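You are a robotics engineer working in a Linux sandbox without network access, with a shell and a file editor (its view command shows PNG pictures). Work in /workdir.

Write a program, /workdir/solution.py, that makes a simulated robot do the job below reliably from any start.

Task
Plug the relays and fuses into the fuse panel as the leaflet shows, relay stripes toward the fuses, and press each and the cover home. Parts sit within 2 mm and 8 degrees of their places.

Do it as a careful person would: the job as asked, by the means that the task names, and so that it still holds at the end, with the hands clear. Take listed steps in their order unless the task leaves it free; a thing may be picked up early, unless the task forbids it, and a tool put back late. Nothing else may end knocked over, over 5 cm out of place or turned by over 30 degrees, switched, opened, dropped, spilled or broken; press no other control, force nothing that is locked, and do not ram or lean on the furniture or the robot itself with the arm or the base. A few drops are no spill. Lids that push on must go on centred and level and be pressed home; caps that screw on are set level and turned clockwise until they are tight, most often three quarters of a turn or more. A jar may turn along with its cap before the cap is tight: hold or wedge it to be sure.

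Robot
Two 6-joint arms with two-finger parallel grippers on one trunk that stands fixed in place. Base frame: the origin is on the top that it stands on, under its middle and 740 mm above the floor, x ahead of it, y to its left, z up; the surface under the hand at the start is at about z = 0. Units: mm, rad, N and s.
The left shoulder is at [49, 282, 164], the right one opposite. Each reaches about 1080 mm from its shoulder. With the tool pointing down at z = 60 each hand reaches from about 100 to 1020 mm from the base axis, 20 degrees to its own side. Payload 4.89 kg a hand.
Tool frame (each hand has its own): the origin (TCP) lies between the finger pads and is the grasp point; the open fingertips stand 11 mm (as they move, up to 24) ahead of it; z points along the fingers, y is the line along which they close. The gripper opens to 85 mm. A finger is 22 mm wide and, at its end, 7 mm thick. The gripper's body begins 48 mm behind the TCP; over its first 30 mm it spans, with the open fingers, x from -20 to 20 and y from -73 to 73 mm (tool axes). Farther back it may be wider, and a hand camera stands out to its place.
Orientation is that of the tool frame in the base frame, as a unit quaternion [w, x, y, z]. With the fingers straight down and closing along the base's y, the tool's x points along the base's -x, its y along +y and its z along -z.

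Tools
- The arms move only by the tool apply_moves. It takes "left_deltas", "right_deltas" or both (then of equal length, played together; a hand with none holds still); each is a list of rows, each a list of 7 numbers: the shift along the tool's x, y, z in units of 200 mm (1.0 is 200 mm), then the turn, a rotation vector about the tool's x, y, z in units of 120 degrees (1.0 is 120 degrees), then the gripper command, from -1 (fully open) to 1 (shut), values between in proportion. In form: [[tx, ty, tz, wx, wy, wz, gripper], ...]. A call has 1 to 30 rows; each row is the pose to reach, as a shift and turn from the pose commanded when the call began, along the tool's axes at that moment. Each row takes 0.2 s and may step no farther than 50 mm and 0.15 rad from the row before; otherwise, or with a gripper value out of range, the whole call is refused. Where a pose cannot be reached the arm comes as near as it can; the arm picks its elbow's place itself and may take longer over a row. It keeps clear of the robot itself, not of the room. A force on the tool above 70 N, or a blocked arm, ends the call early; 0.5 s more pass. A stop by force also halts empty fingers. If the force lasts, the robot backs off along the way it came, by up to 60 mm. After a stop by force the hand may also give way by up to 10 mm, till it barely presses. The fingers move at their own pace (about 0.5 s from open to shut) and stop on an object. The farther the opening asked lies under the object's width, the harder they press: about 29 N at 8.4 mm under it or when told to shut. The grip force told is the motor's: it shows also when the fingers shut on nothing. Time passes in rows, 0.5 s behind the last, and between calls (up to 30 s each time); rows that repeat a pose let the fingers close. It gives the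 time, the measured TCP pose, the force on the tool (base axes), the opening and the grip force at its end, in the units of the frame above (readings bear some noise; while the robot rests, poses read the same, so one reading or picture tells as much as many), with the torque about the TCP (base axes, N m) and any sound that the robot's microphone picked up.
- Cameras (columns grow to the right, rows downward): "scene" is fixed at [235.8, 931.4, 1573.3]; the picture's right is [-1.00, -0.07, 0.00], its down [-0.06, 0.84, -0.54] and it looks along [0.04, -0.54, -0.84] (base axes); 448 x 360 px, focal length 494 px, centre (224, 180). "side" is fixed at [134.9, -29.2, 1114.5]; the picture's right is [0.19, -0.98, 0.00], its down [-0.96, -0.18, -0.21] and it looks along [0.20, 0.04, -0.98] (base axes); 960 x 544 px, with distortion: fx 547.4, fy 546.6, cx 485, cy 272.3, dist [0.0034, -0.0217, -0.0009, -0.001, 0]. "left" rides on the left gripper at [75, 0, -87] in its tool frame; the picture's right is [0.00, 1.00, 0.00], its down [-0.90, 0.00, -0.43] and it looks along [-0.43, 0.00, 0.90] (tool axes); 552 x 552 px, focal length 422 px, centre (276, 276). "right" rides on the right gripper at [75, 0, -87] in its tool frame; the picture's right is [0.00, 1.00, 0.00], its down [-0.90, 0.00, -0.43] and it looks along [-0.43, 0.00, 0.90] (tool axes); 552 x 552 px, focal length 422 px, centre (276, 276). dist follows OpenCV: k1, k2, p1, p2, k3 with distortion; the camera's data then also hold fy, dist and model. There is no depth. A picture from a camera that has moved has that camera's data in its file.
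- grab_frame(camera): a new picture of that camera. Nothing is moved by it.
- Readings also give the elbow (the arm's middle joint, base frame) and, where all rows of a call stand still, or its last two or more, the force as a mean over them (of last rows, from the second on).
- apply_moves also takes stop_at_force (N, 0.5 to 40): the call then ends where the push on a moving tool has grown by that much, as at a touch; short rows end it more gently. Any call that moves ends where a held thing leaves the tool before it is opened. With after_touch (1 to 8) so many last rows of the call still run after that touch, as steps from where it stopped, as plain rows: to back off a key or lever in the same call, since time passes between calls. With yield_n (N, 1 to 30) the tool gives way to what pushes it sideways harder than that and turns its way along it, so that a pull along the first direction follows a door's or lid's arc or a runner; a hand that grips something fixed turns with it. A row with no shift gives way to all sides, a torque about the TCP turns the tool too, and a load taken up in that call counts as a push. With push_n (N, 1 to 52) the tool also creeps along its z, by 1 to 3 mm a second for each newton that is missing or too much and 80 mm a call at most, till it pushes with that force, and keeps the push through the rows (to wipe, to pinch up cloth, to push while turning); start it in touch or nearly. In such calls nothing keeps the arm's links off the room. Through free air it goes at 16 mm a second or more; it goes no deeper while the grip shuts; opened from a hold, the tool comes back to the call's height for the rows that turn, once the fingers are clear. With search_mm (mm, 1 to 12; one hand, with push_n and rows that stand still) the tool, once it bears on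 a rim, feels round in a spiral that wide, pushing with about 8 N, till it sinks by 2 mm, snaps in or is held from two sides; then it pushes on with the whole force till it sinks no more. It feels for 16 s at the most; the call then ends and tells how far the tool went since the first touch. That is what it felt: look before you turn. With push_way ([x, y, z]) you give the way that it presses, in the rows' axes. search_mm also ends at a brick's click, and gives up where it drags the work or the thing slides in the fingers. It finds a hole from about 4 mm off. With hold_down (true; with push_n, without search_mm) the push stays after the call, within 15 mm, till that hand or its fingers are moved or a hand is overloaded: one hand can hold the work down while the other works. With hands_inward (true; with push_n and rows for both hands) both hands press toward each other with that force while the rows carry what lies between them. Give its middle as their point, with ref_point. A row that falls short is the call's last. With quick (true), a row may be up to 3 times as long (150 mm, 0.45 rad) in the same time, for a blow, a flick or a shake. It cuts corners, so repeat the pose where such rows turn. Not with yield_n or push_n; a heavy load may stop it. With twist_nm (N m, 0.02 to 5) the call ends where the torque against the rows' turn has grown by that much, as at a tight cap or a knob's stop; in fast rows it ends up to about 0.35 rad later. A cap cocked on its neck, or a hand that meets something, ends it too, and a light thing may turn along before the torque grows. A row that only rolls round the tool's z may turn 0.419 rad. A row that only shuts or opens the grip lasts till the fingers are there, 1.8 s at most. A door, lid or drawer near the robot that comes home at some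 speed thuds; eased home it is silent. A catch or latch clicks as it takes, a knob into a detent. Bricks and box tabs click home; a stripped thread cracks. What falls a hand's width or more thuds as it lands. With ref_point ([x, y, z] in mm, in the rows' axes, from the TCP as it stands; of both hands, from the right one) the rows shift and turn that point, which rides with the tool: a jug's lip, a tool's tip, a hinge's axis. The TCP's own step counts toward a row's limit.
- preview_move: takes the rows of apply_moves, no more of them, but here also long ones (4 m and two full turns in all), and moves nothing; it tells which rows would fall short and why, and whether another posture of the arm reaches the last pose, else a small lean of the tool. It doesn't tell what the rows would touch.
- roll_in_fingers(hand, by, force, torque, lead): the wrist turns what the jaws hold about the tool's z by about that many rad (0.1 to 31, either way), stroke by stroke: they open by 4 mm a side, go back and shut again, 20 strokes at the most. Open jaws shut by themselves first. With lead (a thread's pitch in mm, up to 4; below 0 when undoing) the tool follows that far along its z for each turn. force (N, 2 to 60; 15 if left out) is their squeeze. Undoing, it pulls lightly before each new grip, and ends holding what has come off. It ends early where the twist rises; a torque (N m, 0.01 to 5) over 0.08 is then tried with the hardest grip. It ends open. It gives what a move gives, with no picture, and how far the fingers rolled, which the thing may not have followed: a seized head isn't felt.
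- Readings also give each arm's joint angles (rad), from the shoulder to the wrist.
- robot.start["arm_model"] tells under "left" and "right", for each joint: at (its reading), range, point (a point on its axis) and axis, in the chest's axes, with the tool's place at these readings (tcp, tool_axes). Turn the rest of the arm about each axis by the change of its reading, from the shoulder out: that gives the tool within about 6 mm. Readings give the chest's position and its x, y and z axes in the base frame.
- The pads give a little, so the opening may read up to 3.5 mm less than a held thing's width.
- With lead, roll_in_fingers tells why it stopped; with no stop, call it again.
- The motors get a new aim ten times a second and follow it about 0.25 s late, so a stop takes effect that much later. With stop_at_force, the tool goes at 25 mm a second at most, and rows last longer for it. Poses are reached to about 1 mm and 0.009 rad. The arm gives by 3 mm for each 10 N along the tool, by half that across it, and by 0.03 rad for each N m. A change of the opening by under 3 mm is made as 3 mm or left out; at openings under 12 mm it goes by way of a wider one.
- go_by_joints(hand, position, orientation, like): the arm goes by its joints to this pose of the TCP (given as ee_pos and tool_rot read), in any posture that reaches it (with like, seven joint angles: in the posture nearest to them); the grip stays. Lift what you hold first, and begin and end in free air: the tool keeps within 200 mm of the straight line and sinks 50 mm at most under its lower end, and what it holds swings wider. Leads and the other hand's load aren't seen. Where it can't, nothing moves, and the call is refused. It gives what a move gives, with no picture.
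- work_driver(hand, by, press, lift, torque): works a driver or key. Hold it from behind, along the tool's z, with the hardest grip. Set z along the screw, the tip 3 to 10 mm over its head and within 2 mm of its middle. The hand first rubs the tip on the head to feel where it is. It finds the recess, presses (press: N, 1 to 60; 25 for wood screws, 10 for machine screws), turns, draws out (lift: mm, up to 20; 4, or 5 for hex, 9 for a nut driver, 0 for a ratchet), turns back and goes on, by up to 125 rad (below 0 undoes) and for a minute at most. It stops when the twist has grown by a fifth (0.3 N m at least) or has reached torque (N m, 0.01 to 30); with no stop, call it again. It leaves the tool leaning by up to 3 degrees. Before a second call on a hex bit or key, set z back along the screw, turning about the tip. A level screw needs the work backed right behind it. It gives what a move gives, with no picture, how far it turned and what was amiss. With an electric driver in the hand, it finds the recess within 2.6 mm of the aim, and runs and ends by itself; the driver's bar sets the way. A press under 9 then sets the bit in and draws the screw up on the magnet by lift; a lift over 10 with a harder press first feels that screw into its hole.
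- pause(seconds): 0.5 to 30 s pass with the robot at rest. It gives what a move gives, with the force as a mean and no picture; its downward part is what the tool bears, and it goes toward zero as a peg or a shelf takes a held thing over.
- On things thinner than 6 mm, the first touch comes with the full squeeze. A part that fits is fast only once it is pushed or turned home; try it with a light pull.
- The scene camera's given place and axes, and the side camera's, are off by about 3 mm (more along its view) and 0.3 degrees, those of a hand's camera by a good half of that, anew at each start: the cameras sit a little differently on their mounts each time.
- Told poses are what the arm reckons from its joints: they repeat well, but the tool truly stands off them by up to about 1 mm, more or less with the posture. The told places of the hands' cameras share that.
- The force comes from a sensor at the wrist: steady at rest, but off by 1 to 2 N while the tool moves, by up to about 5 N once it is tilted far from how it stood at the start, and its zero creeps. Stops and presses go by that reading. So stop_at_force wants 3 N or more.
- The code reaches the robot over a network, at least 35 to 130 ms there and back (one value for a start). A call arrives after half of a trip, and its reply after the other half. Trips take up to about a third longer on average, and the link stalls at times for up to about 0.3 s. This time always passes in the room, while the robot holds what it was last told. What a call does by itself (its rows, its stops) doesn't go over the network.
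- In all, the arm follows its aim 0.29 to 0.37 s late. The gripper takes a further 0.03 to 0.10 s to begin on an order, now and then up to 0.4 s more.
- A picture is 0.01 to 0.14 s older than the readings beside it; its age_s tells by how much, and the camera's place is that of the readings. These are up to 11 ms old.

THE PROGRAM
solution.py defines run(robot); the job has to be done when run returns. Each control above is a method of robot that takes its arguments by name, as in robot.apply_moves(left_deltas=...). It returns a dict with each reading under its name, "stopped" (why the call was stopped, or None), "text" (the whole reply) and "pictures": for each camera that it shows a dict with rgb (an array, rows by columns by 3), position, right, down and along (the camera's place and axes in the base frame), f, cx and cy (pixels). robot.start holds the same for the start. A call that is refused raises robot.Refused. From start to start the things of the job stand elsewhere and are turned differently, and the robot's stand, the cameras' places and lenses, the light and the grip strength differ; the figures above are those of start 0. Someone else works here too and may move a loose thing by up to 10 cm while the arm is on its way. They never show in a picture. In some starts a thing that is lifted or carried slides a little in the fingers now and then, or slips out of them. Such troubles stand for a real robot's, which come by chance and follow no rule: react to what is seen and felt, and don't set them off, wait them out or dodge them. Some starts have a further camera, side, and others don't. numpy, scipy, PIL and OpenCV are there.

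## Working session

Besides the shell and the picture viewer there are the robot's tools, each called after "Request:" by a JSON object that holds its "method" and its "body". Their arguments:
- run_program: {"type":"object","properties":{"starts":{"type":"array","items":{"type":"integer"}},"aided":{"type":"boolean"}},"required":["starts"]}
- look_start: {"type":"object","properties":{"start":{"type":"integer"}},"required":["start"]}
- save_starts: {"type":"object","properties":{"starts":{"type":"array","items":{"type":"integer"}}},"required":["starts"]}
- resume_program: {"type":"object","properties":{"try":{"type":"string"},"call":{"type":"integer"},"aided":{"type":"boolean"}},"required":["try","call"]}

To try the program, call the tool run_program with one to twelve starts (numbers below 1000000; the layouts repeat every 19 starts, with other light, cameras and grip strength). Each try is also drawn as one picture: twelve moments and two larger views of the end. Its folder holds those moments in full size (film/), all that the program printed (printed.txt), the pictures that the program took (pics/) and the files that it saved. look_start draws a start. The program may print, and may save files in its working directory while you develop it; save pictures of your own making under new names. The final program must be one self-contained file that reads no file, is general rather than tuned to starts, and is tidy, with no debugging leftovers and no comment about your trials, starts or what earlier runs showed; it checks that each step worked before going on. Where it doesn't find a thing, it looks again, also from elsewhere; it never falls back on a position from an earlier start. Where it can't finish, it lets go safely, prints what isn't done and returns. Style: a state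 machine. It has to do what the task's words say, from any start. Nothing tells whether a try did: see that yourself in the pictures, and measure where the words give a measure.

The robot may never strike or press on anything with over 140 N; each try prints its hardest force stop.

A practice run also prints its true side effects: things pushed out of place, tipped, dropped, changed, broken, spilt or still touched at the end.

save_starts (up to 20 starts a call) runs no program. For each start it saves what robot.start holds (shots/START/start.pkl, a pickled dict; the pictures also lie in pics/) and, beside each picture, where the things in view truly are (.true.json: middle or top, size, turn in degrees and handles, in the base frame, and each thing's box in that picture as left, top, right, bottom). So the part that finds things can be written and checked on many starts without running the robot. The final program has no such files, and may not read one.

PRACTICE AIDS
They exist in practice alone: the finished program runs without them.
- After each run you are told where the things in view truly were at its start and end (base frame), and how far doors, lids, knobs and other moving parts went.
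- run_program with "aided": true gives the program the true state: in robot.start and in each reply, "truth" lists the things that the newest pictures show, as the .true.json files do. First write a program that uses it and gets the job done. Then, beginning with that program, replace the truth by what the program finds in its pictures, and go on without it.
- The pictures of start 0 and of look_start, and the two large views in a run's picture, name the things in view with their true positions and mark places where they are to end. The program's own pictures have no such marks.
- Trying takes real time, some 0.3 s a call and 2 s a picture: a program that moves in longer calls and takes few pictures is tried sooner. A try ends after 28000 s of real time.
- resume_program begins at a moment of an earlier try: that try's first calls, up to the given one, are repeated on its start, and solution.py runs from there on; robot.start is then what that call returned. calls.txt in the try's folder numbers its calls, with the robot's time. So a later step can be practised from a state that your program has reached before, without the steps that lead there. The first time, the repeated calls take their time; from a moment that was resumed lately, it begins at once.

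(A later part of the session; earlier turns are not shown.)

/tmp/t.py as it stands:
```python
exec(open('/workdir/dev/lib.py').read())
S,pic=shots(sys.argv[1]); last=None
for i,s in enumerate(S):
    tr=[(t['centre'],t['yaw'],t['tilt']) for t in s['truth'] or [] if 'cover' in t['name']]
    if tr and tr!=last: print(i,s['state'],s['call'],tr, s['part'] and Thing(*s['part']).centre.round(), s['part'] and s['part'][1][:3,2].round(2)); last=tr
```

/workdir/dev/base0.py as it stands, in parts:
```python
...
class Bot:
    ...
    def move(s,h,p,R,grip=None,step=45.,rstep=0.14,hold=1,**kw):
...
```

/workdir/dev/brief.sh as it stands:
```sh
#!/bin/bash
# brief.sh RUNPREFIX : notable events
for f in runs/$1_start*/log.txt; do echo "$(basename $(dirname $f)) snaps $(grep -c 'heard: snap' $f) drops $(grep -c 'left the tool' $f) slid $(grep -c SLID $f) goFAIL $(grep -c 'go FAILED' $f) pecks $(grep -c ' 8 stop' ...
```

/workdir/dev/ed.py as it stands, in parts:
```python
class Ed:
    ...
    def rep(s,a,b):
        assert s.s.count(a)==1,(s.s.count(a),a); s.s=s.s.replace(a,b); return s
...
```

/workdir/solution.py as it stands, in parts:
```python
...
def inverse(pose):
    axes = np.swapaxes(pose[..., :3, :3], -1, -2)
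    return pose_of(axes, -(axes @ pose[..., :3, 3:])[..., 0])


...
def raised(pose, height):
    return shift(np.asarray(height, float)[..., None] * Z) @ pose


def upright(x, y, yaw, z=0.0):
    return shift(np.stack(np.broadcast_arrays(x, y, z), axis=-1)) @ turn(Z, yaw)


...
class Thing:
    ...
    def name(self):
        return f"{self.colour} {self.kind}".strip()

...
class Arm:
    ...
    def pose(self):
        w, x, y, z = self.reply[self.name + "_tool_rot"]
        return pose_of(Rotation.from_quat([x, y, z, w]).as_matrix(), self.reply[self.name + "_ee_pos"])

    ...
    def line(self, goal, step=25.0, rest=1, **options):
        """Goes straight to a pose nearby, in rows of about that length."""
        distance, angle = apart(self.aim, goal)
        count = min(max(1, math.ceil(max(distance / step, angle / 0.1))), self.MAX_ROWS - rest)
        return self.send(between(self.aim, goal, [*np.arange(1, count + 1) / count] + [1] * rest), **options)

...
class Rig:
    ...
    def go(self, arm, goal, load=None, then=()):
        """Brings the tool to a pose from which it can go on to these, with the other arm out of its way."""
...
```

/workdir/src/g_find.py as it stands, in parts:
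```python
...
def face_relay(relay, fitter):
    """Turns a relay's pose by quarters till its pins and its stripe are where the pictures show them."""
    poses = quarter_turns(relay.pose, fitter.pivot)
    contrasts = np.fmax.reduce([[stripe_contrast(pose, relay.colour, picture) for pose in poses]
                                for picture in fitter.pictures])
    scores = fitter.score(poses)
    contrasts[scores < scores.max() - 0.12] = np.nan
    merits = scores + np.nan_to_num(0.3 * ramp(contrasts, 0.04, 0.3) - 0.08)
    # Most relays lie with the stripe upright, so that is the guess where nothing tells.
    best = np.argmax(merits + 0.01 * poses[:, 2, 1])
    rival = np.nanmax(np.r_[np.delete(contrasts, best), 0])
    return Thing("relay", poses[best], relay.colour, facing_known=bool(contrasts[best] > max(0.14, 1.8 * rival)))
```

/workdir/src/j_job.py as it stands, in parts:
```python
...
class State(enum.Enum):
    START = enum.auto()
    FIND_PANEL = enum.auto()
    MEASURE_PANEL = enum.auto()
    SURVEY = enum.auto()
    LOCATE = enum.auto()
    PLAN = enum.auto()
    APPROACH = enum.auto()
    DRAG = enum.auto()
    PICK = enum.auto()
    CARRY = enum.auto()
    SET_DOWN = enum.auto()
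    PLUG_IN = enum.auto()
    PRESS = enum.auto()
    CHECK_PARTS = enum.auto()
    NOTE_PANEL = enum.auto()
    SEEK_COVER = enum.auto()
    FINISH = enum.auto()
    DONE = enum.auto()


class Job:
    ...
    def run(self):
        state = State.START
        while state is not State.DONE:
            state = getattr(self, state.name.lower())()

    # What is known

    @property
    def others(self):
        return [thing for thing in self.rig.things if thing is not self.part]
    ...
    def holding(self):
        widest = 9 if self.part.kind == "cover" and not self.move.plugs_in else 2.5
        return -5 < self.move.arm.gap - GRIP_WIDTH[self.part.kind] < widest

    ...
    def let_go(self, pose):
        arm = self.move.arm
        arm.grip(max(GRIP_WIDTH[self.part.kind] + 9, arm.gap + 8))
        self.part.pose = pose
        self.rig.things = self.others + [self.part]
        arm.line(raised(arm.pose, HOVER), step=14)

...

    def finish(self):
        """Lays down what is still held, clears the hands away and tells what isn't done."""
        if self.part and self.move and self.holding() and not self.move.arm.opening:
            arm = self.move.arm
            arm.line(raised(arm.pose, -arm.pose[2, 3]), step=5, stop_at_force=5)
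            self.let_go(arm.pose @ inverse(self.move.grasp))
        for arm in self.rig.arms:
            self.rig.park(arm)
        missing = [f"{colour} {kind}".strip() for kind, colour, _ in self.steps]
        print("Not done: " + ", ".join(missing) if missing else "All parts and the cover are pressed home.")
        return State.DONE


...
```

Request:
{"method": "run_program", "body": {"starts": [224,225,226,227,228,229], "aided": true}}

```text
start 224: the program ran to its end; ended at 1622 s after 852 calls; force stops 0; side effects: none; picture: runs/037_start224/film.png
truly, at the start (base frame, mm): black relay middle [468.0, 268.0, 14.0], turned 127.0 degrees; blue relay middle [426.0, 389.0, 14.0], turned 99.0 degrees; black relay middle [222.0, 107.0, 14.0], turned -7.0 degrees; white relay middle [294.0, 408.0, 14.0], turned 132.0 degrees; blue relay middle [502.0, 174.0, 14.0], turned -135.0 degrees; green fuse middle [493.0, -156.0, 4.0], turned -125.0 degrees; yellow fuse middle [281.0, -455.0, 4.0], turned -16.0 degrees; red fuse middle [426.0, -207.0, 4.0], turned 153.0 degrees; green fuse middle [475.0, -436.0, 4.0], turned 52.0 degrees; orange fuse middle [200.0, -155.0, 4.0], turned -143.0 degrees; blue fuse middle [374.0, -425.0, 4.0], turned 67.0 degrees; yellow fuse middle [336.0, -188.0, 4.0], turned 5.0 degrees; orange fuse middle [498.0, -241.0, 4.0], turned 105.0 degrees; fuse cover middle [410.0, -32.0, 14.0], turned 87.0 degrees; leaflet middle [639.0, -10.0, 133.0], turned -90.0 degrees; fuse block middle [320.0, -285.0, 11.0], turned -90.0 degrees
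truly, at the end (base frame, mm): black relay middle [354.0, 86.0, 34.0], turned -90.0 degrees; blue relay middle [354.0, -106.0, 34.0], turned -90.0 degrees; black relay middle [354.0, -10.0, 34.0], turned -90.0 degrees; white relay middle [354.0, -58.0, 34.0], turned -90.0 degrees; blue relay middle [354.0, 38.0, 34.0], turned -90.0 degrees; green fuse middle [290.0, 4.0, 31.0], turned 90.0 degrees; yellow fuse middle [290.0, -78.0, 31.0], turned 90.0 degrees; red fuse middle [290.0, 30.0, 31.0], turned 90.0 degrees; green fuse middle [290.0, 85.0, 31.0], turned 90.0 degrees; orange fuse middle [290.0, -104.0, 31.0], turned 90.0 degrees; blue fuse middle [290.0, -50.0, 31.0], turned 90.0 degrees; yellow fuse middle [290.0, 58.0, 31.0], turned -90.0 degrees; orange fuse middle [290.0, -23.0, 31.0], turned -90.0 degrees; fuse cover middle [290.0, -10.0, 40.0], turned -90.0 degrees
All parts and the cover are pressed home.
S llFlip lip lip lip lFlip lDlFlip lFlip lip lFlip lip lFlip lip lip C lDlFlip  t1622 r629

start 225: the program ran to its end; ended at 2084 s after 1086 calls; force stops 0; side effects: none; picture: runs/037_start225/film.png
truly, at the start (base frame, mm): black relay middle [252.0, 68.0, 14.0], turned -150.0 degrees; blue relay middle [359.0, 120.0, 14.0], turned -7.0 degrees; black relay middle [293.0, 366.0, 14.0], turned -70.0 degrees; white relay middle [351.0, 366.0, 14.0], turned -54.0 degrees; blue relay middle [467.0, 199.0, 14.0], turned 14.0 degrees; green fuse middle [508.0, -372.0, 4.0], turned 99.0 degrees; yellow fuse middle [521.0, -303.0, 4.0], turned 52.0 degrees; red fuse middle [530.0, -242.0, 4.0], turned 24.0 degrees; green fuse middle [206.0, -131.0, 4.0], turned 113.0 degrees; orange fuse middle [205.0, -367.0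, 4.0], turned 167.0 degrees; blue fuse middle [423.0, -242.0, 4.0], turned -11.0 degrees; yellow fuse middle [234.0, -224.0, 4.0], turned 125.0 degrees; orange fuse middle [175.0, -255.0, 4.0], turned 107.0 degrees; fuse cover middle [502.0, -4.0, 14.0], turned -79.0 degrees; leaflet middle [688.0, -89.0, 133.0], turned -88.0 degrees; relay block middle [370.0, 225.0, 11.0], turned -90.0 degrees
truly, at the end (base frame, mm): black relay middle [404.0, 36.0, 34.0], turned -90.0 degrees; blue relay middle [404.0, -156.0, 34.0], turned -90.0 degrees; black relay middle [404.0, -60.0, 34.0], turned -90.0 degrees; white relay middle [404.0, -108.0, 34.0], turned -90.0 degrees; blue relay middle [404.0, -12.0, 34.0], turned -90.0 degrees; green fuse middle [340.0, -47.0, 31.0], turned -90.0 degrees; yellow fuse middle [340.0, 7.0, 31.0], turned 90.0 degrees; red fuse middle [340.0, -19.0, 31.0], turned -90.0 degrees; green fuse middle [340.0, 34.0, 31.0], turned 90.0 degrees; orange fuse middle [340.0, -74.0, 31.0], turned -90.0 degrees; blue fuse middle [340.0, -101.0, 31.0], turned -90.0 degrees; yellow fuse middle [340.0, -128.0, 31.0], turned 90.0 degrees; orange fuse middle [340.0, -155.0, 31.0], turned 90.0 degrees; fuse cover middle [340.0, -60.0, 40.0], turned -90.0 degrees
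All parts and the cover are pressed home.
S lSlip lFlFlip lip lDlFlip lip lip lip lFlip lip lip lFlip lFlip lDlFlSlFlip C lip  t2084 r837

start 226: the program ran to its end; ended at 1856 s after 950 calls; force stops 0; side effects: none; picture: runs/037_start226/film.png
truly, at the start (base frame, mm): black relay middle [397.0, 357.0, 14.0], turned -23.0 degrees; blue relay middle [451.0, 177.0, 14.0], turned -100.0 degrees; black relay middle [248.0, 260.0, 14.0], turned 140.0 degrees; white relay middle [295.0, 152.0, 14.0], turned 89.0 degrees; blue relay middle [461.0, 299.0, 14.0], turned 37.0 degrees; green fuse middle [537.0, -336.0, 4.0], turned 48.0 degrees; yellow fuse middle [201.0, -93.0, 4.0], turned 25.0 degrees; red fuse middle [189.0, -250.0, 4.0], turned 118.0 degrees; green fuse middle [486.0, -233.0, 4.0], turned 171.0 degrees; orange fuse middle [219.0, -342.0, 4.0], turned 126.0 degrees; blue fuse middle [518.0, -153.0, 4.0], turned 10.0 degrees; yellow fuse middle [543.0, -390.0, 4.0], turned -2.0 degrees; orange fuse middle [269.0, -234.0, 4.0], turned 159.0 degrees; fuse cover middle [482.0, -1.0, 14.0], turned 103.0 degrees; leaflet middle [689.0, -60.0, 133.0], turned -90.0 degrees; fuse block middle [370.0, -335.0, 11.0], turned -90.0 degrees
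truly, at the end (base frame, mm): black relay middle [404.0, 36.0, 34.0], turned -90.0 degrees; blue relay middle [404.0, -12.0, 34.0], turned -90.0 degrees; black relay middle [404.0, -60.0, 34.0], turned -90.0 degrees; white relay middle [404.0, -108.0, 34.0], turned -90.0 degrees; blue relay middle [404.0, -156.0, 34.0], turned -90.0 degrees; green fuse middle [340.0, -46.0, 31.0], turned -90.0 degrees; yellow fuse middle [340.0, 8.0, 31.0], turned -90.0 degrees; red fuse middle [340.0, -19.0, 31.0], turned 90.0 degrees; green fuse middle [340.0, 35.0, 31.0], turned 90.0 degrees; orange fuse middle [340.0, -73.0, 31.0], turned -90.0 degrees; blue fuse middle [340.0, -100.0, 31.0], turned 90.0 degrees; yellow fuse middle [340.0, -127.0, 31.0], turned -90.0 degrees; orange fuse middle [340.0, -154.0, 31.0], turned 90.0 degrees; fuse cover middle [340.0, -60.0, 40.0], turned -90.0 degrees
All parts and the cover are pressed home.
S lDlip llFlip lip lip lSlFlip lFlip lFlip lFlip lip lip lip lFlip lFlip C lip  t1856 r730

start 227: the program ran to its end; ended at 1429 s after 775 calls; force stops 0; side effects: none; picture: runs/037_start227/film.png
truly, at the start (base frame, mm): black relay middle [465.0, 361.0, 14.0], turned -99.0 degrees; blue relay middle [253.0, 129.0, 14.0], turned 113.0 degrees; black relay middle [381.0, 192.0, 20.0], turned 62.0 degrees; white relay middle [280.0, 278.0, 14.0], turned -75.0 degrees; blue relay middle [272.0, 184.0, 14.0], turned 12.0 degrees; green fuse middle [220.0, 26.0, 4.0], turned -164.0 degrees; yellow fuse middle [222.0, -348.0, 4.0], turned 46.0 degrees; red fuse middle [312.0, -345.0, 4.0], turned 41.0 degrees; green fuse middle [217.0, -232.0, 4.0], turned 5.0 degrees; orange fuse middle [454.0, -362.0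, 4.0], turned 119.0 degrees; blue fuse middle [523.0, -327.0, 4.0], turned 160.0 degrees; yellow fuse middle [507.0, -266.0, 4.0], turned 4.0 degrees; orange fuse middle [226.0, -49.0, 4.0], turned 15.0 degrees; fuse cover middle [498.0, 107.0, 14.0], turned -106.0 degrees; fuse block middle [370.0, -235.0, 11.0], turned -90.0 degrees; leaflet middle [669.0, -17.0, 133.0], turned -90.0 degrees
truly, at the end (base frame, mm): black relay middle [404.0, 136.0, 34.0], turned -89.0 degrees; blue relay middle [404.0, -56.0, 34.0], turned -90.0 degrees; black relay middle [404.0, 40.0, 34.0], turned -90.0 degrees; white relay middle [404.0, -8.0, 34.0], turned -90.0 degrees; blue relay middle [404.0, 88.0, 34.0], turned -90.0 degrees; green fuse middle [340.0, 135.0, 31.0], turned -90.0 degrees; yellow fuse middle [340.0, 107.0, 31.0], turned -90.0 degrees; red fuse middle [340.0, 80.0, 31.0], turned -90.0 degrees; green fuse middle [340.0, 53.0, 31.0], turned 90.0 degrees; orange fuse middle [340.0, 27.0, 31.0], turned -90.0 degrees; blue fuse middle [340.0, 0.0, 31.0], turned -90.0 degrees; yellow fuse middle [340.0, -27.0, 31.0], turned -90.0 degrees; orange fuse middle [340.0, -54.0, 31.0], turned -90.0 degrees; fuse cover middle [340.0, 40.0, 40.0], turned -90.0 degrees
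All parts and the cover are pressed home.
S lip lFlip lip lip lDlip lFlip lip lip lFlip lip lip lFlip lip C lip  t1430 r577

start 228: the program ran to its end; ended at 2043 s after 1127 calls; force stops 0; side effects: none; picture: runs/037_start228/film.png
truly, at the start (base frame, mm): black relay middle [465.0, 181.0, 14.0], turned -152.0 degrees; blue relay middle [427.0, 326.0, 14.0], turned 172.0 degrees; black relay middle [245.0, -14.0, 14.0], turned -23.0 degrees; white relay middle [342.0, 341.0, 14.0], turned -77.0 degrees; blue relay middle [450.0, -43.0, 14.0], turned -96.0 degrees; green fuse middle [578.0, -408.0, 4.0], turned 40.0 degrees; yellow fuse middle [463.0, -305.0, 4.0], turned 83.0 degrees; red fuse middle [490.0, -213.0, 4.0], turned 171.0 degrees; green fuse middle [228.0, -402.0, 4.0], turned 139.0 degrees; orange fuse middle [276.0, -193.0, 4.0], turned 7.0 degrees; blue fuse middle [286.0, -268.0, 4.0], turned -105.0 degrees; yellow fuse middle [466.0, -435.0, 4.0], turned -102.0 degrees; orange fuse middle [234.0, -111.0, 4.0], turned -159.0 degrees; fuse cover middle [513.0, -45.0, 14.0], turned -90.0 degrees; leaflet middle [665.0, -2.0, 133.0], turned -89.0 degrees; relay block middle [344.0, 224.0, 11.0], turned -91.0 degrees
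truly, at the end (base frame, mm): black relay middle [404.0, 36.0, 34.0], turned -90.0 degrees; blue relay middle [404.0, -12.0, 34.0], turned -90.0 degrees; black relay middle [404.0, -60.0, 34.0], turned -89.0 degrees; white relay middle [404.0, -108.0, 34.0], turned -89.0 degrees; blue relay middle [404.0, -156.0, 34.0], turned -90.0 degrees; green fuse middle [340.0, 34.0, 31.0], turned 90.0 degrees; yellow fuse middle [340.0, -128.0, 31.0], turned 90.0 degrees; red fuse middle [340.0, -20.0, 31.0], turned -90.0 degrees; green fuse middle [340.0, -47.0, 31.0], turned -90.0 degrees; orange fuse middle [340.0, -155.0, 31.0], turned 90.0 degrees; blue fuse middle [340.0, -101.0, 31.0], turned 90.0 degrees; yellow fuse middle [340.0, 7.0, 31.0], turned 90.0 degrees; orange fuse middle [340.0, -74.0, 31.0], turned -90.0 degrees; fuse cover middle [340.0, -60.0, 40.0], turned -90.0 degrees
All parts and the cover are pressed home.
S lip liFlip lFlip lDlip lip lip lFlFlip lSlip lFlip lSlip lFlip lFlFlip lDlFlip C lip  t2042 r806

start 229: the program ran to its end; ended at 2448 s after 1352 calls; force stops 0; side effects: none; picture: runs/037_start229/film.png
truly, at the start (base frame, mm): black relay middle [207.0, 418.0, 14.0], turned -123.0 degrees; blue relay middle [286.0, 143.0, 14.0], turned 81.0 degrees; black relay middle [231.0, 472.0, 14.0], turned 30.0 degrees; white relay middle [356.0, 355.0, 14.0], turned -75.0 degrees; blue relay middle [484.0, 424.0, 14.0], turned 12.0 degrees; green fuse middle [231.0, 118.0, 4.0], turned 175.0 degrees; yellow fuse middle [517.0, -25.0, 4.0], turned -106.0 degrees; red fuse middle [180.0, -243.0, 4.0], turned -134.0 degrees; green fuse middle [226.0, -46.0, 4.0], turned -102.0 degrees; blue fuse middle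 [234.0, 5.0, 4.0], turned -90.0 degrees; yellow fuse middle [531.0, -108.0, 4.0], turned -160.0 degrees; orange fuse middle [220.0, -380.0, 4.0], turned 7.0 degrees; fuse cover middle [514.0, 129.0, 14.0], turned -99.0 degrees; leaflet middle [678.0, 1.0, 133.0], turned -89.0 degrees; fuse block middle [370.0, -235.0, 11.0], turned -90.0 degrees; relay block middle [263.0, 359.0, 11.0], turned -117.0 degrees
truly, at the end (base frame, mm): black relay middle [404.0, 136.0, 34.0], turned -90.0 degrees; blue relay middle [404.0, -56.0, 34.0], turned -90.0 degrees; black relay middle [404.0, 40.0, 34.0], turned -90.0 degrees; white relay middle [404.0, -8.0, 34.0], turned -90.0 degrees; blue relay middle [404.0, 88.0, 34.0], turned -90.0 degrees; green fuse middle [340.0, 135.0, 31.0], turned 90.0 degrees; yellow fuse middle [340.0, -27.0, 31.0], turned 90.0 degrees; red fuse middle [340.0, 81.0, 31.0], turned 90.0 degrees; green fuse middle [340.0, 53.0, 31.0], turned 90.0 degrees; orange fuse middle [340.0, -54.0, 31.0], turned -90.0 degrees; blue fuse middle [340.0, 0.0, 31.0], turned -90.0 degrees; yellow fuse middle [340.0, 108.0, 31.0], turned 90.0 degrees; orange fuse middle [340.0, 26.0, 31.0], turned -90.0 degrees; fuse cover middle [340.0, 40.0, 40.0], turned -90.0 degrees
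All parts and the cover are pressed home.
S llDlFlip lDlip lip lDlFlip lip lFlFlip lip lFlSlSlSlFlip lip lFlip lip lip lip C liFliFlip  t2448 r978
```

```bash
cd /workdir; dev/brief.sh 037
```

```text
037_start224 snaps 14 drops 0 slid 0 goFAIL 0 pecks 25
037_start225 snaps 14 drops 2 slid 2 goFAIL 2 pecks 41
037_start226 snaps 14 drops 0 slid 0 goFAIL 3 pecks 36
037_start227 snaps 14 drops 0 slid 0 goFAIL 0 pecks 27
037_start228 snaps 14 drops 2 slid 2 goFAIL 2 pecks 56
037_start229 snaps 14 drops 3 slid 1 goFAIL 5 pecks 84
```

```bash
cd /workdir; cat dev/show.sh; dev/show.sh 037_start229 7 | grep -vE "^(APPROACH|PLAN|PICK)" | cut -c1-260 | head -60; echo; dev/show.sh 037_start229 13 | cut -c1-130 | grep -vE "^(APPROACH|PLAN|PICK)"| awk '/ 8 stop/{n++; if(n%5!=1) next} {print}' | head -60
```

```text
#!/bin/bash
# show.sh run step [max lines]
awk -v s="$2" '/^[A-Z_]+ [0-9]+ /{on=($2==s)} on' runs/$1/log.txt | grep -v -E "^(PLAN|APPROACH|PICK|CARRY) " | cut -c1-${W:-170} | sed 's/  */ /g' | sed -n "${3:-1,60}p"
LOCATE 7 ('fuse', 'green') #537 t1079 r488
 examine pic 93 [237.1 116.7 4.2] z [10. -1. 0.] ev 0.91 True
 examine pic 94 [236.2 117.3 4.2] z [10. -1. 0.] ev 0.77 True
 move right fetch lean 2 open 45.1 merit 1.29 to [219.5 114.5 4.6]
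 refit pic 95 [0.5 0.3 0. ] 0.0deg ev 0.84
SET_DOWN 7 #557 t1121 r503
 #559 r [218.1 115.7 25.4] F [ 0. -0.4 1.7] gap 29.2 4 stop 
LOCATE 7 ('fuse', 'green') #561 t1128 r505
 examine pic 96 [210.1 120.9 4.2] z [ 9. -5. 0.] ev 0.89 True
 examine pic 97 [209.7 121. 4.2] z [ 9. -5. 0.] ev 0.81 True
 move right plug lean 48 open 45.1 merit 1.95 to [340. 134.8 48. ]
 refit pic 98 [ 0.2 -0.4 0. ] 1.5deg ev 0.85
 #580 r [275.2 111.6 98.8] F [0. 0.4 2.7] gap 0.0 stopped in row 13 (right hand): the held thing left the tool; the commanded pose is now the measured one 
 go FAILED right [340.1 114.9 98.3] at [275.2 111.6 98.8]
SURVEY 7 #581 t1165 r521
 stock 18 [('relay block', 264, 358), ('fuse block', 370, -234), ('orange fuse', 416, -398), ('orange fuse', 215, -379), ('red fuse', 184, -238), ('green fuse', 218, 1
LOCATE 7 ('fuse', 'green') #625 t1220 r547
 examine pic 114 [218.3 144. 4.2] z [10. -2. 0.] ev 0.92 True
 examine pic 115 [218.2 144.5 5.8] z [10. -2. 2.] ev 0.84 True
 move right plug lean 39 open 45.1 merit 2.16 to [340. 134.8 48. ]
 refit pic 116 [-0.9 0.4 0. ] 0.3deg ev 0.83
 #646 r [263.1 134.6 95.4] F [0.4 0.6 1.3] gap 0.0 stopped in row 9 (right hand): the held thing left the tool; the commanded pose is now the measured one 
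 go FAILED right [340.1 117.4 97.4] at [263.1 134.6 95.4]
SURVEY 7 #647 t1268 r562
 stock 18 [('relay block', 264, 358), ('fuse block', 370, -234), ('orange fuse', 214, -379), ('orange fuse', 416, -398), ('green fuse', 195, 165), ('green fuse', 227, 
LOCATE 7 ('fuse', 'green') #691 t1323 r591
 examine pic 132 [196.2 165.2 4.2] z [10. -1. 0.] ev 0.91 True
 examine pic 133 [195.5 165.8 4.2] z [10. -1. 0.] ev 0.81 True
 move right plug lean 48 open 45.1 merit 1.95 to [340. 134.8 48. ]
 refit pic 134 [-0.3 0.3 0. ] 0.6deg ev 0.84
 #712 r [310.2 126.1 110.6] F [0.4 0.9 2.1] gap 0.0 stopped in row 19 (right hand): the held thing left the tool; the commanded pose is now the measured one 
 go FAILED right [340.1 114.1 98.3] at [310.2 126.1 110.6]
SURVEY 7 #713 t1372 r607
 stock 18 [('relay block', 263, 358), ('fuse block', 370, -233), ('orange fuse', 215, -379), ('red fuse', 183, -238), ('green fuse', 275, 213), ('orange fuse', 415, -3
LOCATE 7 ('fuse', 'green') #757 t1427 r635
 examine pic 150 [275.9 212.7 4.2] z [10. -2. 0.] ev 0.92 True
 examine pic 151 [275.1 213.4 4.2] z [10. -2. 0.] ev 0.80 True
 move right fetch lean 2 open 45.1 merit 1.29 to [221. 180. 4.6]
 refit pic 152 [ 0.5 -0. 0. ] 0.3deg ev 0.83
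SET_DOWN 7 #777 t1476 r654
 #779 r [219.1 180.1 25.5] F [-0.8 0.7 2.3] gap 29.2 4 stop 
LOCATE 7 ('fuse', 'green') #781 t1483 r656
 examine pic 153 [209.7 180.1 4.2] z [10. 0. 0.] ev 0.91 True
 examine pic 154 [209.3 180.2 4.2] z [10. 0. 0.] ev 0.83 True
 move right plug lean 48 open 45.1 merit 1.95 to [340. 134.8 48. ]
 refit pic 155 [-0. -0.6 0. ] 2.3deg ev 0.84
PLUG_IN 7 #802 t1521 r671
 #804 r [339.9 119.5 69.7] F [-0.4 0.7 3.1] gap 29.2 5 stop off [-0.2 5.2 11.7]
 #807 r [339.9 115.3 63.9] F [-0.5 1.1 3. ] gap 29.2 8 stop off [-0.1 0.9 5.8]
 #808 r [339.9 115.2 63.9] F [-0.5 1.2 4.1] gap 29.2 8 stop off [-0.1 0.8 5.8]
 #809 r [340. 115.1 63. ] F [-2.4 -3. 15.3] gap 29.2 13 off [-0. 0.8 5. ]
PRESS 7 #811 t1537 r676
 refit pic 158 [0.7 0.2 0. ] 1.6deg ev 0.75
 #816 r [340.2 135.8 71.9] F [-0.9 -0.5 3.8] gap 0.0 28 stop heard: snap

CHECK_PARTS 13 #1032 t1934 r812
 #1036 r [404.4 136.6 77.7] F [-0.8 1.1 3.4] gap 0.0 28 stop 
 #1041 r [404.2 41.3 77.3] F [-0.6 1. 3.1] gap 0.0 28 stop 
 #1046 r [403.8 89.3 77.2] F [-0.9 1.7 3.4] gap 0.0 28 stop 
 #1051 r [404.9 -54.9 77.3] F [-0.8 0.9 3.1] gap 0.0 28 stop 
 #1056 r [404.1 -6.8 77.3] F [-0.7 0.6 3.7] gap 0.0 28 stop 
 #1061 r [340.5 109. 71.9] F [-0.7 0.5 4.2] gap 0.0 28 stop 
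 #1066 r [339.7 -26.2 71.9] F [-1. 1.2 4.1] gap 0.0 28 stop 
 #1071 r [340.2 135.8 71.8] F [-0.4 0.1 3.3] gap 0.0 28 stop 
 #1076 r [340.6 54.7 71.7] F [-0.9 1.6 3.6] gap 0.0 28 stop 
 #1081 r [340.2 27.4 71.7] F [-1.8 1.7 3.7] gap 0.0 28 stop 
 #1086 r [340.6 -53.1 71.7] F [0. 0.7 3.4] gap 0.0 28 stop 
 #1091 r [340.2 82.1 71.6] F [-1.6 0.5 4.4] gap 0.0 28 stop 
 #1096 r [340.1 0.7 71.8] F [-0.9 0.4 3.5] gap 0.0 28 stop 
NOTE_PANEL 13 #1097 t2042 r843
LOCATE 13 ('cover', '') #1115 t2073 r852
 examine pic 196 [514.2 130.7 14. ] z [ 0. 0. 10.] ev 0.73 False
 examine pic 197 [514.2 130.4 14. ] z [ 0. 0. 10.] ev 0.68 True
 move left plug lean 0 open 58.0 merit 2.34 to [340.8 39.2 26. ]
 refit pic 198 [0.9 0. 0. ] 0.2deg ev 0.61
PLUG_IN 13 #1136 t2113 r864
 #1138 l [340.1 40.5 57.9] F [-0.4 1.4 1.2] gap 42.1 8 stop off [-0.8 1.4 7.5]
 #1149 l [340. 40.5 57.9] F [1.1 1.9 1.4] gap 42.1 8 stop off [-0.8 1.4 7.5]
 #1162 l [341. 38.4 59.7] F [-0.7 0.7 1.7] gap 42.1 8 stop off [ 0.1 -0.5 9.3]
 #1173 l [340.5 41.5 57.6] F [-0.5 -0.1 0.5] gap 42.1 8 stop off [-0.4 2.1 7.2]
 #1186 l [340.1 41.7 57.8] F [ 0.5 -0.3 0.9] gap 42.1 8 stop off [-0.8 2.2 7.4]
 #1201 l [342.2 38.2 58.9] F [0.2 0.1 0.6] gap 42.1 8 stop off [ 1.5 -0.8 8.5]
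SET_DOWN 13 #1213 t2225 r906
 #1215 l [514.6 130.5 32.2] F [-0.1 0.7 0.1] gap 42.1 4 stop 
LOCATE 13 ('cover', '') #1217 t2231 r908
 examine pic 199 [515.7 128.6 14. ] z [ 0. 0. 10.] ev 0.70 False
 examine pic 200 [515.6 128.5 14. ] z [ 0. 0. 10.] ev 0.67 True
 move left plug lean 0 open 58.0 merit 2.34 to [340.8 39.2 26. ]
 refit pic 201 [-0.3 -0.7 0. ] 0.2deg ev 0.63
PLUG_IN 13 #1235 t2267 r920
 #1240 l [340.2 38.8 59.3] F [0.6 0.1 3.7] gap 42.1 8 stop off [-0.8 -0.7 8.8]
```

```bash
cd /workdir; dev/show.sh 037_start229 13 16,200 | cut -c1-130 | tail -75; OMP_NUM_THREADS=1 python /tmp/t.py 037_start229 | grep -v 760 | tail -5
```

```text
 refit pic 198 [0.9 0. 0. ] 0.2deg ev 0.61
PLUG_IN 13 #1136 t2113 r864
 #1138 l [340.1 40.5 57.9] F [-0.4 1.4 1.2] gap 42.1 8 stop off [-0.8 1.4 7.5]
 #1141 l [340.6 37.6 59.4] F [0.3 0.8 1.1] gap 42.1 8 stop off [-0. -1.1 9. ]
 #1144 l [340.5 40.9 57.9] F [-0.1 0.9 1.1] gap 42.1 8 stop off [-0.5 1.7 7.5]
 #1145 l [340.5 40.8 57.9] F [0.3 0.7 1.1] gap 42.1 8 stop off [-0.5 1.6 7.5]
 #1148 l [340. 40.5 57.9] F [0.9 2.2 1. ] gap 42.1 8 stop off [-0.8 1.4 7.5]
 #1149 l [340. 40.5 57.9] F [1.1 1.9 1.4] gap 42.1 8 stop off [-0.8 1.4 7.5]
 #1152 l [342.4 39.7 57.9] F [0. 1.8 0.2] gap 42.1 8 stop off [1.5 0.5 7.5]
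 #1153 l [342.5 39.8 57.7] F [0.2 0.7 0.6] gap 42.1 8 stop off [1.6 0.6 7.3]
 #1156 l [339. 38.1 59.4] F [0.2 0.9 0.3] gap 42.1 8 stop off [-1.8 -0.7 9. ]
 #1159 l [339.6 40.7 58.2] F [1.3 1.7 1.4] gap 42.1 8 stop off [-1.2 1.5 7.8]
 #1162 l [341. 38.4 59.7] F [-0.7 0.7 1.7] gap 42.1 8 stop off [ 0.1 -0.5 9.3]
 #1165 l [340.6 41. 57.7] F [-2.8 0.2 0.6] gap 42.1 8 stop off [-0.3 1.7 7.3]
 #1166 l [340.6 41. 57.6] F [-3.6 0.2 2.1] gap 42.1 8 stop off [-0.3 1.7 7.2]
 #1169 l [341.3 36.4 59.2] F [ 0.8 -0.1 -0.4] gap 42.1 8 stop off [ 0.5 -2.4 8.8]
 #1172 l [340.4 41.6 57.7] F [-0.1 -0.4 0.9] gap 42.1 8 stop off [-0.5 2.2 7.3]
 #1173 l [340.5 41.5 57.6] F [-0.5 -0.1 0.5] gap 42.1 8 stop off [-0.4 2.1 7.2]
 #1176 l [339.3 40.5 58.6] F [3.6 2. 0.7] gap 42.1 8 stop off [-1.4 1.4 8.2]
 #1179 l [343. 38.8 59.3] F [ 0.7 -0.1 1.7] gap 42.1 8 stop off [ 2.2 -0.1 8.9]
 #1182 l [339.1 36.6 59.2] F [0.2 0.1 1.8] gap 42.1 8 stop off [-1.7 -2.4 8.8]
 #1185 l [340.1 41.8 57.8] F [-0.1 -0.3 0.4] gap 42.1 8 stop off [-0.8 2.3 7.4]
 #1186 l [340.1 41.7 57.8] F [ 0.5 -0.3 0.9] gap 42.1 8 stop off [-0.8 2.2 7.4]
 #1189 l [341.5 37.1 59.1] F [-0.2 1.2 0.6] gap 42.1 8 stop off [ 0.7 -1.8 8.7]
 #1192 l [340.5 41.3 58.1] F [-1.2 -0.5 1.7] gap 42.1 8 stop off [-0.3 2. 7.7]
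 #1195 l [338.9 38.7 59.2] F [0.2 0.7 1.9] gap 42.1 8 stop off [-1.8 -0.3 8.8]
 #1198 l [337.5 41.1 59.4] F [-0.1 0.2 1.3] gap 42.1 8 stop off [-3.4 2.1 9. ]
 #1201 l [342.2 38.2 58.9] F [0.2 0.1 0.6] gap 42.1 8 stop off [ 1.5 -0.8 8.5]
 #1204 l [343.2 40.2 58.9] F [0. 0.3 0.7] gap 42.1 8 stop off [2.4 1.1 8.5]
 #1207 l [338.1 36.9 58.9] F [0.2 0.4 0.5] gap 42.1 8 stop off [-2.7 -2.2 8.5]
 #1210 l [337.5 41.5 59.5] F [ 0.3 -0.2 -1. ] gap 42.1 8 stop off [-3.2 2.3 9.1]
SET_DOWN 13 #1213 t2225 r906
 #1215 l [514.6 130.5 32.2] F [-0.1 0.7 0.1] gap 42.1 4 stop 
LOCATE 13 ('cover', '') #1217 t2231 r908
 examine pic 199 [515.7 128.6 14. ] z [ 0. 0. 10.] ev 0.70 False
 examine pic 200 [515.6 128.5 14. ] z [ 0. 0. 10.] ev 0.67 True
 move left plug lean 0 open 58.0 merit 2.34 to [340.8 39.2 26. ]
 refit pic 201 [-0.3 -0.7 0. ] 0.2deg ev 0.63
PLUG_IN 13 #1235 t2267 r920
 #1237 l [340.6 39. 59.1] F [0.2 0.7 2.9] gap 42.1 8 stop off [-0.4 -0.5 8.6]
 #1240 l [340.2 38.8 59.3] F [0.6 0.1 3.7] gap 42.1 8 stop off [-0.8 -0.7 8.8]
 #1243 l [341.1 41.4 60.1] F [-0.4 0.1 0.1] gap 42.1 8 stop off [0.4 1.6 9.6]
 #1246 l [339.7 39.8 59.2] F [ 1.7 -2.4 2.4] gap 42.1 8 stop off [-1.2 0.3 8.7]
 #1249 l [340.8 39.2 58.9] F [-2.4 0.1 0.1] gap 42.1 8 stop off [-0.2 -0.3 8.4]
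 #1252 l [339.8 38.8 59. ] F [1.1 0.8 1.1] gap 42.1 8 stop off [-1.1 -0.7 8.5]
 #1255 l [339.8 40.1 59.4] F [ 0.7 -3.3 0.1] gap 42.1 8 stop off [-1. 0.4 8.9]
 #1258 l [340.6 39. 58.3] F [-0.8 -0.8 0.6] gap 42.1 8 stop off [-0.5 -0.4 7.8]
 #1261 l [340.6 39.8 58.7] F [-2.8 -3.8 1.4] gap 42.1 8 stop off [-0.4 0.3 8.2]
 #1264 l [340.4 38.7 58.6] F [-0.8 1.9 2.3] gap 42.1 8 stop off [-0.5 -0.8 8.1]
 #1267 l [341.3 42.4 62.4] F [-0.1 0.1 -0.8] gap 42.1 8 stop off [ 0.8 2.9 11.9]
 #1270 l [337.9 40.1 61.7] F [-0.2 0.4 1.8] gap 42.1 8 stop off [-2.9 0.8 11.2]
 #1272 l [340.9 39.4 62.5] F [-1.7 0. 0.2] gap 42.1 6 stop off [-0.2 -0.1 12. ]
 #1273 l [340.7 39.3 61.6] F [-0.6 -0.2 1.6] gap 42.1 8 stop off [-0.3 -0. 11.1]
 #1276 l [340.4 38.6 61.1] F [-0.6 3.2 2.3] gap 42.1 8 stop off [-0.4 -0.6 10.6]
 #1279 l [339.2 41.6 62.8] F [ 0. -0.2 1.7] gap 42.1 8 stop off [-1.6 1.9 12.3]
 #1282 l [340.4 38.5 60.7] F [-1.2 3.6 1.6] gap 42.1 8 stop off [-0.4 -0.7 10.2]
 #1285 l [340.9 40.1 62.1] F [-3.3 -2.9 0.7] gap 42.1 8 stop off [ 0. 0.6 11.6]
 #1288 l [339.4 39.5 61.2] F [2.9 0.8 1.3] gap 42.1 8 stop off [-1.3 0.2 10.7]
 #1291 l [337.2 41. 62.4] F [0.3 0.9 0.5] gap 42.1 8 stop off [-3.5 1.4 11.9]
 #1294 l [342.8 38.8 62.5] F [0. 0.2 0.3] gap 42.1 8 stop off [ 1.9 -0.8 12. ]
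 #1297 l [343.3 41.3 62.2] F [-0.2 0.7 0.7] gap 42.1 8 stop off [ 2.5 1.7 11.7]
 #1300 l [337.8 38.1 60.9] F [0. 0.9 1. ] gap 42.1 8 stop off [-3. -1.1 10.4]
 #1303 l [337.4 41.4 62. ] F [ 0.2 0.2 -0.3] gap 42.1 8 stop off [-3.5 1.6 11.5]
SET_DOWN 13 #1306 t2367 r954
 #1308 l [516. 128.6 33.5] F [-0.1 0.6 1.1] gap 42.1 4 stop 
LOCATE 13 ('cover', '') #1310 t2373 r956
 examine pic 202 [517.2 129.1 14. ] z [ 0. 0. 10.] ev 0.76 False
 examine pic 203 [517.2 129.3 14. ] z [ 0. 0. 10.] ev 0.70 True
 move right plug lean 0 open 58.0 merit 2.29 to [340.1 40.3 26. ]
PLUG_IN 13 #1328 t2405 r966
 #1330 r [340. 41.1 52.1] F [-1.3 0.9 2.7] gap 42.1 8 stop off [-0.2 0.3 1.3]
PRESS 13 #1332 t2412 r969
 #1336 r [340.4 41. 78.5] F [-0.8 2.3 3.7] gap 0.0 28 stop heard: snap
 #1341 r [340.3 -43.8 78.5] F [0.1 2.2 3.7] gap 0.0 28 stop 
 #1346 r [339.7 125.6 78.5] F [-1.5 1.7 4.8] gap 0.0 28 stop 
0 FIND_PANEL 9 [([514.0, 129.0, 14.0], -99.0, 0)] None None
199 LOCATE 1220 [([514.0, 130.0, 14.0], -99.0, 0)] [514. 130.  14.] [0. 0. 1.]
202 LOCATE 1313 [([516.0, 129.0, 14.0], -99.0, 0)] [516. 128.  14.] [0. 0. 1.]
```

```bash
cd /workdir; for f in runs/0{18,19,21,22,24,25,37}_start*/log.txt; do awk -v r=$(basename $(dirname $f)) '/^[A-Z_]+ [0-9]+ /{on=($1=="PLUG_IN"&&$2==13); if(on){if(s)print r,n,s; s="";n=0}} on&&/off/{n++; if(n<=5){a=$2; sub(/.*off/,""); gsub(/ +/," "); s=s a $0 " "}} END{if(s)print r,n,s}' $f; done | cut -c1-150
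```

```text
018_start2 1 l [-0.4 0.8 1.5] 
018_start3 1 l [1.3 1.6 1.3] 
018_start4 1 r [0.2 0.4 1.5] 
018_start5 1 r [-0.3 -0.8 1.6] 
019_start10 1 l [1. 2.1 1.2] 
019_start13 1 l [ 0.9 -0.2 1. ] 
019_start18 1 r [0.7 0.8 1.7] 
019_start6 1 r [-0.2 -1.3 1.5] 
019_start7 1 r [0.7 1. 1.5] 
019_start9 1 r [ 0.3 -0.6 1.2] 
021_start201 1 r [0.9 1.8 1.6] 
021_start202 1 r [-0.4 0.8 1.6] 
021_start204 1 r [-0.3 -0.5 1.2] 
021_start205 1 r [0.3 0.3 1.6] 
021_start207 1 r [0.7 0.2 1.6] 
022_start208 1 l [-0.4 1.1 1.3] 
022_start209 1 l [ 0.9 -1.3 1.3] 
022_start214 1 r [ 0. -0.8 1.7] 
022_start216 1 l [ 1.2 -0.1 1.4] 
024_start206 1 l [0.5 0.1 1.4] 
024_start211 1 l [0.8 0.9 1.3] 
024_start212 1 r [1. 1.3 1.3] 
024_start213 1 r [0.9 0.7 1.3] 
024_start215 1 r [-0. -0.7 1.3] 
024_start217 1 r [-0. 0.4 1.4] 
025_start218 1 l [-1. -1.4 1.1] 
025_start219 1 l [-0.6 -0.9 1.1] 
025_start220 1 r [ 1.2 -0.7 1.4] 
025_start221 1 r [1. 0.6 1.2] 
025_start222 1 l [-0.2 -0.6 1.3] 
025_start223 1 l [1.4 0.6 1.5] 
037_start224 1 r [0. 0.7 1.4] 
037_start225 1 r [0.2 0.9 1.3] 
037_start226 1 r [ 0.6 -0. 1.4] 
037_start227 1 l [0.5 1.1 1.3] 
037_start228 1 r [-0.4 0.8 1.3] 
037_start229 29 l [-0.8 1.4 7.5] l [-0. -1.1 9. ] l [-0.5 1.7 7.5] l [-0.5 1.6 7.5] l [-0.8 1.4 7.5] 
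037_start229 24 l [-0.4 -0.5 8.6] l [-0.8 -0.7 8.8] l [0.4 1.6 9.6] l [-1.2 0.3 8.7] l [-0.2 -0.3 8.4] 
037_start229 1 r [-0.2 0.3 1.3] 
```

```bash
cd /workdir; python3 - <<'EOF'
exec(open('dev/ed.py').read())
with Ed('src/g_find.py') as e:
    e.rep("    # Most relays lie with the stripe upright, so that is the guess where nothing tells.\n","    # Where nothing tells, the stripe is taken to stand upright.\n")
with Ed('src/j_job.py') as e:
    e.rep('''            state = getattr(self, state.name.lower())()
''','''            try:
                state = getattr(self, state.name.lower())()
            except (ValueError, IndexError, cv2.error) as error:
                print(f"{state.name} failed: {error}")
                state = {State.RECOVER: State.FINISH, State.FINISH: State.DONE}.get(state, State.RECOVER)
''')
    e.rep('''    FINISH = enum.auto()
''','''    RECOVER = enum.auto()
    FINISH = enum.auto()
''')
    e.rep('''    def finish(self):
        """Lays down what is still held, clears the hands away and tells what isn't done."""
        if self.part and self.move and self.holding() and not self.move.arm.opening:
            arm = self.move.arm
            arm.line(raised(arm.pose, -arm.pose[2, 3]), step=5, stop_at_force=5)
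            self.let_go(arm.pose @ inverse(self.move.grasp))
''','''    def lay_down(self):
        """Lowers what is still held till it rests, and lets it go."""
        if self.part and self.move and self.holding() and not self.move.arm.opening:
            arm = self.move.arm
            arm.line(raised(arm.pose, -arm.pose[2, 3]), step=5, stop_at_force=5)
            self.let_go(arm.pose @ inverse(self.move.grasp))

    def recover(self):
        """After a state has broken off, begins again by looking."""
        self.lay_down()
        return State.SURVEY if len(self.panels) == 2 else State.FIND_PANEL

    def finish(self):
        """Clears the hands away and tells what isn't done."""
        self.lay_down()
''')
EOF
./build.sh; python3 - <<'EOF'
import ast,re,collections
s=open('/workdir/solution.py').read(); t=ast.parse(s)
names=[]
for n in ast.walk(t):
    if isinstance(n,(ast.FunctionDef,ast.ClassDef)): names.append(n.name)
for n in t.body:
    if isinstance(n,ast.Assign): names+=[x.id for tg in n.targets for x in ast.walk(tg) if isinstance(x,ast.Name)]
    if isinstance(n,(ast.Import,ast.ImportFrom)): names+=[a.asname or a.name for a in n.names]
print([n for n in names if len(re.findall(r'\b'+n+r'\b',s))<2])
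attrs=set(re.findall(r'self\.(\w+)',s)); print([a for a in attrs if len(re.findall(r'\.'+a+r'\b',s))<2 and not re.search('def '+a,s)])
for f in ast.walk(t):
    if isinstance(f,ast.FunctionDef):
        st=collections.Counter(x.id for x in ast.walk(f) if isinstance(x,ast.Name) and isinstance(x.ctx,ast.Load))
        un={x.id for x in ast.walk(f) if isinstance(x,ast.Name) and isinstance(x.ctx,ast.Store) and not st[x.id] and x.id!='_'}|{a.arg for a in f.args.args if not st[a.arg] and a.arg!='self'}
        if un: print(f.name,un)
print([(i+1,len(l)) for i,l in enumerate(s.splitlines()) if len(l)>120])
EOF
grep -n "#" solution.py | grep -v "# ---" | cut -c1-150
```

```text
['find_panel', 'survey', 'locate', 'plan', 'approach', 'pick', 'set_down', 'plug_in', 'press', 'check_parts', 'note_panel', 'seek_cover', 'recover', 'finish', 'field']
['ROW_TURN', 'postures', 'ROW_LENGTH']
sight {'row'}
[(1060, 123), (1151, 123), (1221, 124), (1321, 121), (1356, 125), (1399, 122), (1755, 122), (1951, 121)]
18:# Geometry
139:# The things of the job
142:# The panel's frame lies in its top face, x from the fuse row toward the relay row. A part's
143:# frame lies in the middle of its top face and is parallel to the panel's once it is plugged
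144:# in. The other things have theirs on the table, under their middle. The table is given in the
145:# panel's frame, the wall in the leaflet's.
173:# A part at rest: how it is turned, and how high the middle of its body is above the support.
181:# The leaflet's steps in their order: kind, colour and socket, counted from the left.
240:# The robot's body: kinematics and room to move
249:# Distance behind the fingertip, and the finger's thickness and half width there.
254:# Joint angles that keep an idle arm high and its shoulder turned one of three ways.
435:                # The margin grows from what the ends leave to its full size.
485:# Driving one arm
518:            # Past half a turn, a row has to go on the same way round as the one before.
540:        # The commanded pose is not told: track it, and draw it toward the readings.
576:# Pictures
579:# Each tone is a line through the plane of log(red / green) and log(blue / green), both taken
580:# relative to the table's, with a tolerance and a range of log brightness. Glare moves a colour
581:# along its line toward grey.
747:        # Shadows change the light over wide areas.
769:# Fitting the things' shapes to pictures
773:# The middle and the half sizes of each slot in the panel's top.
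932:# Finding things
1030:    # A body looks much the same when turned by quarters; the pins tell which way it is.
1069:        # One that is upside down shows only its black base, which tells less.
1102:# Measuring things from close by
1164:        # It has been stood on its end; which of its sides is open is known only from that.
1169:    # A fuse's pins hardly show against the panel.
1260:    # Where nothing tells, the stripe is taken to stand upright.
1267:# Planning how to take, carry and drag things
1274:# Points (across, up) on a side face that the pads should cover, and how many make a full grip.
1275:# A fuse is held by its lip.
1282:# The attitudes in which a thing may be laid down to be taken anew.
1358:        # After each failure the fingers are given more room.
1396:            # As a last resort the fingers may brush a neighbour's sides.
1438:        # A cover that lies open side up is turned over in two moves, by way of its end.
1454:                        # The hand should not have to swing far with its load.
1481:            # What stands on an edge is to be tipped over.
1485:            # Fingers that slip off it must not get far among the parts on the panel.
1514:                # A cover on its side tips only when it is pressed at its leading edge.
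1525:# Both arms among the things on the table
1528:# What is kept clear of until the table has been seen, and the layer that no route enters.
1662:# The job
1666:# Where the pins are tried, relative to the socket, when they don't go in at first.
1715:    # What is known
1758:    # States
1818:            # One that has fallen on the panel goes first, as it may be in the way there.
1868:        # Tight grasps come after dragging, unless that has been tried for long.
1929:            # The jaws centre and square the part; what is off within their plane stays.
1934:                # The cover is too clear to be watched in the hand.
2001:            # A fuse stands only with its pins well in, so their ends are first felt on the panel beside the slots.
```

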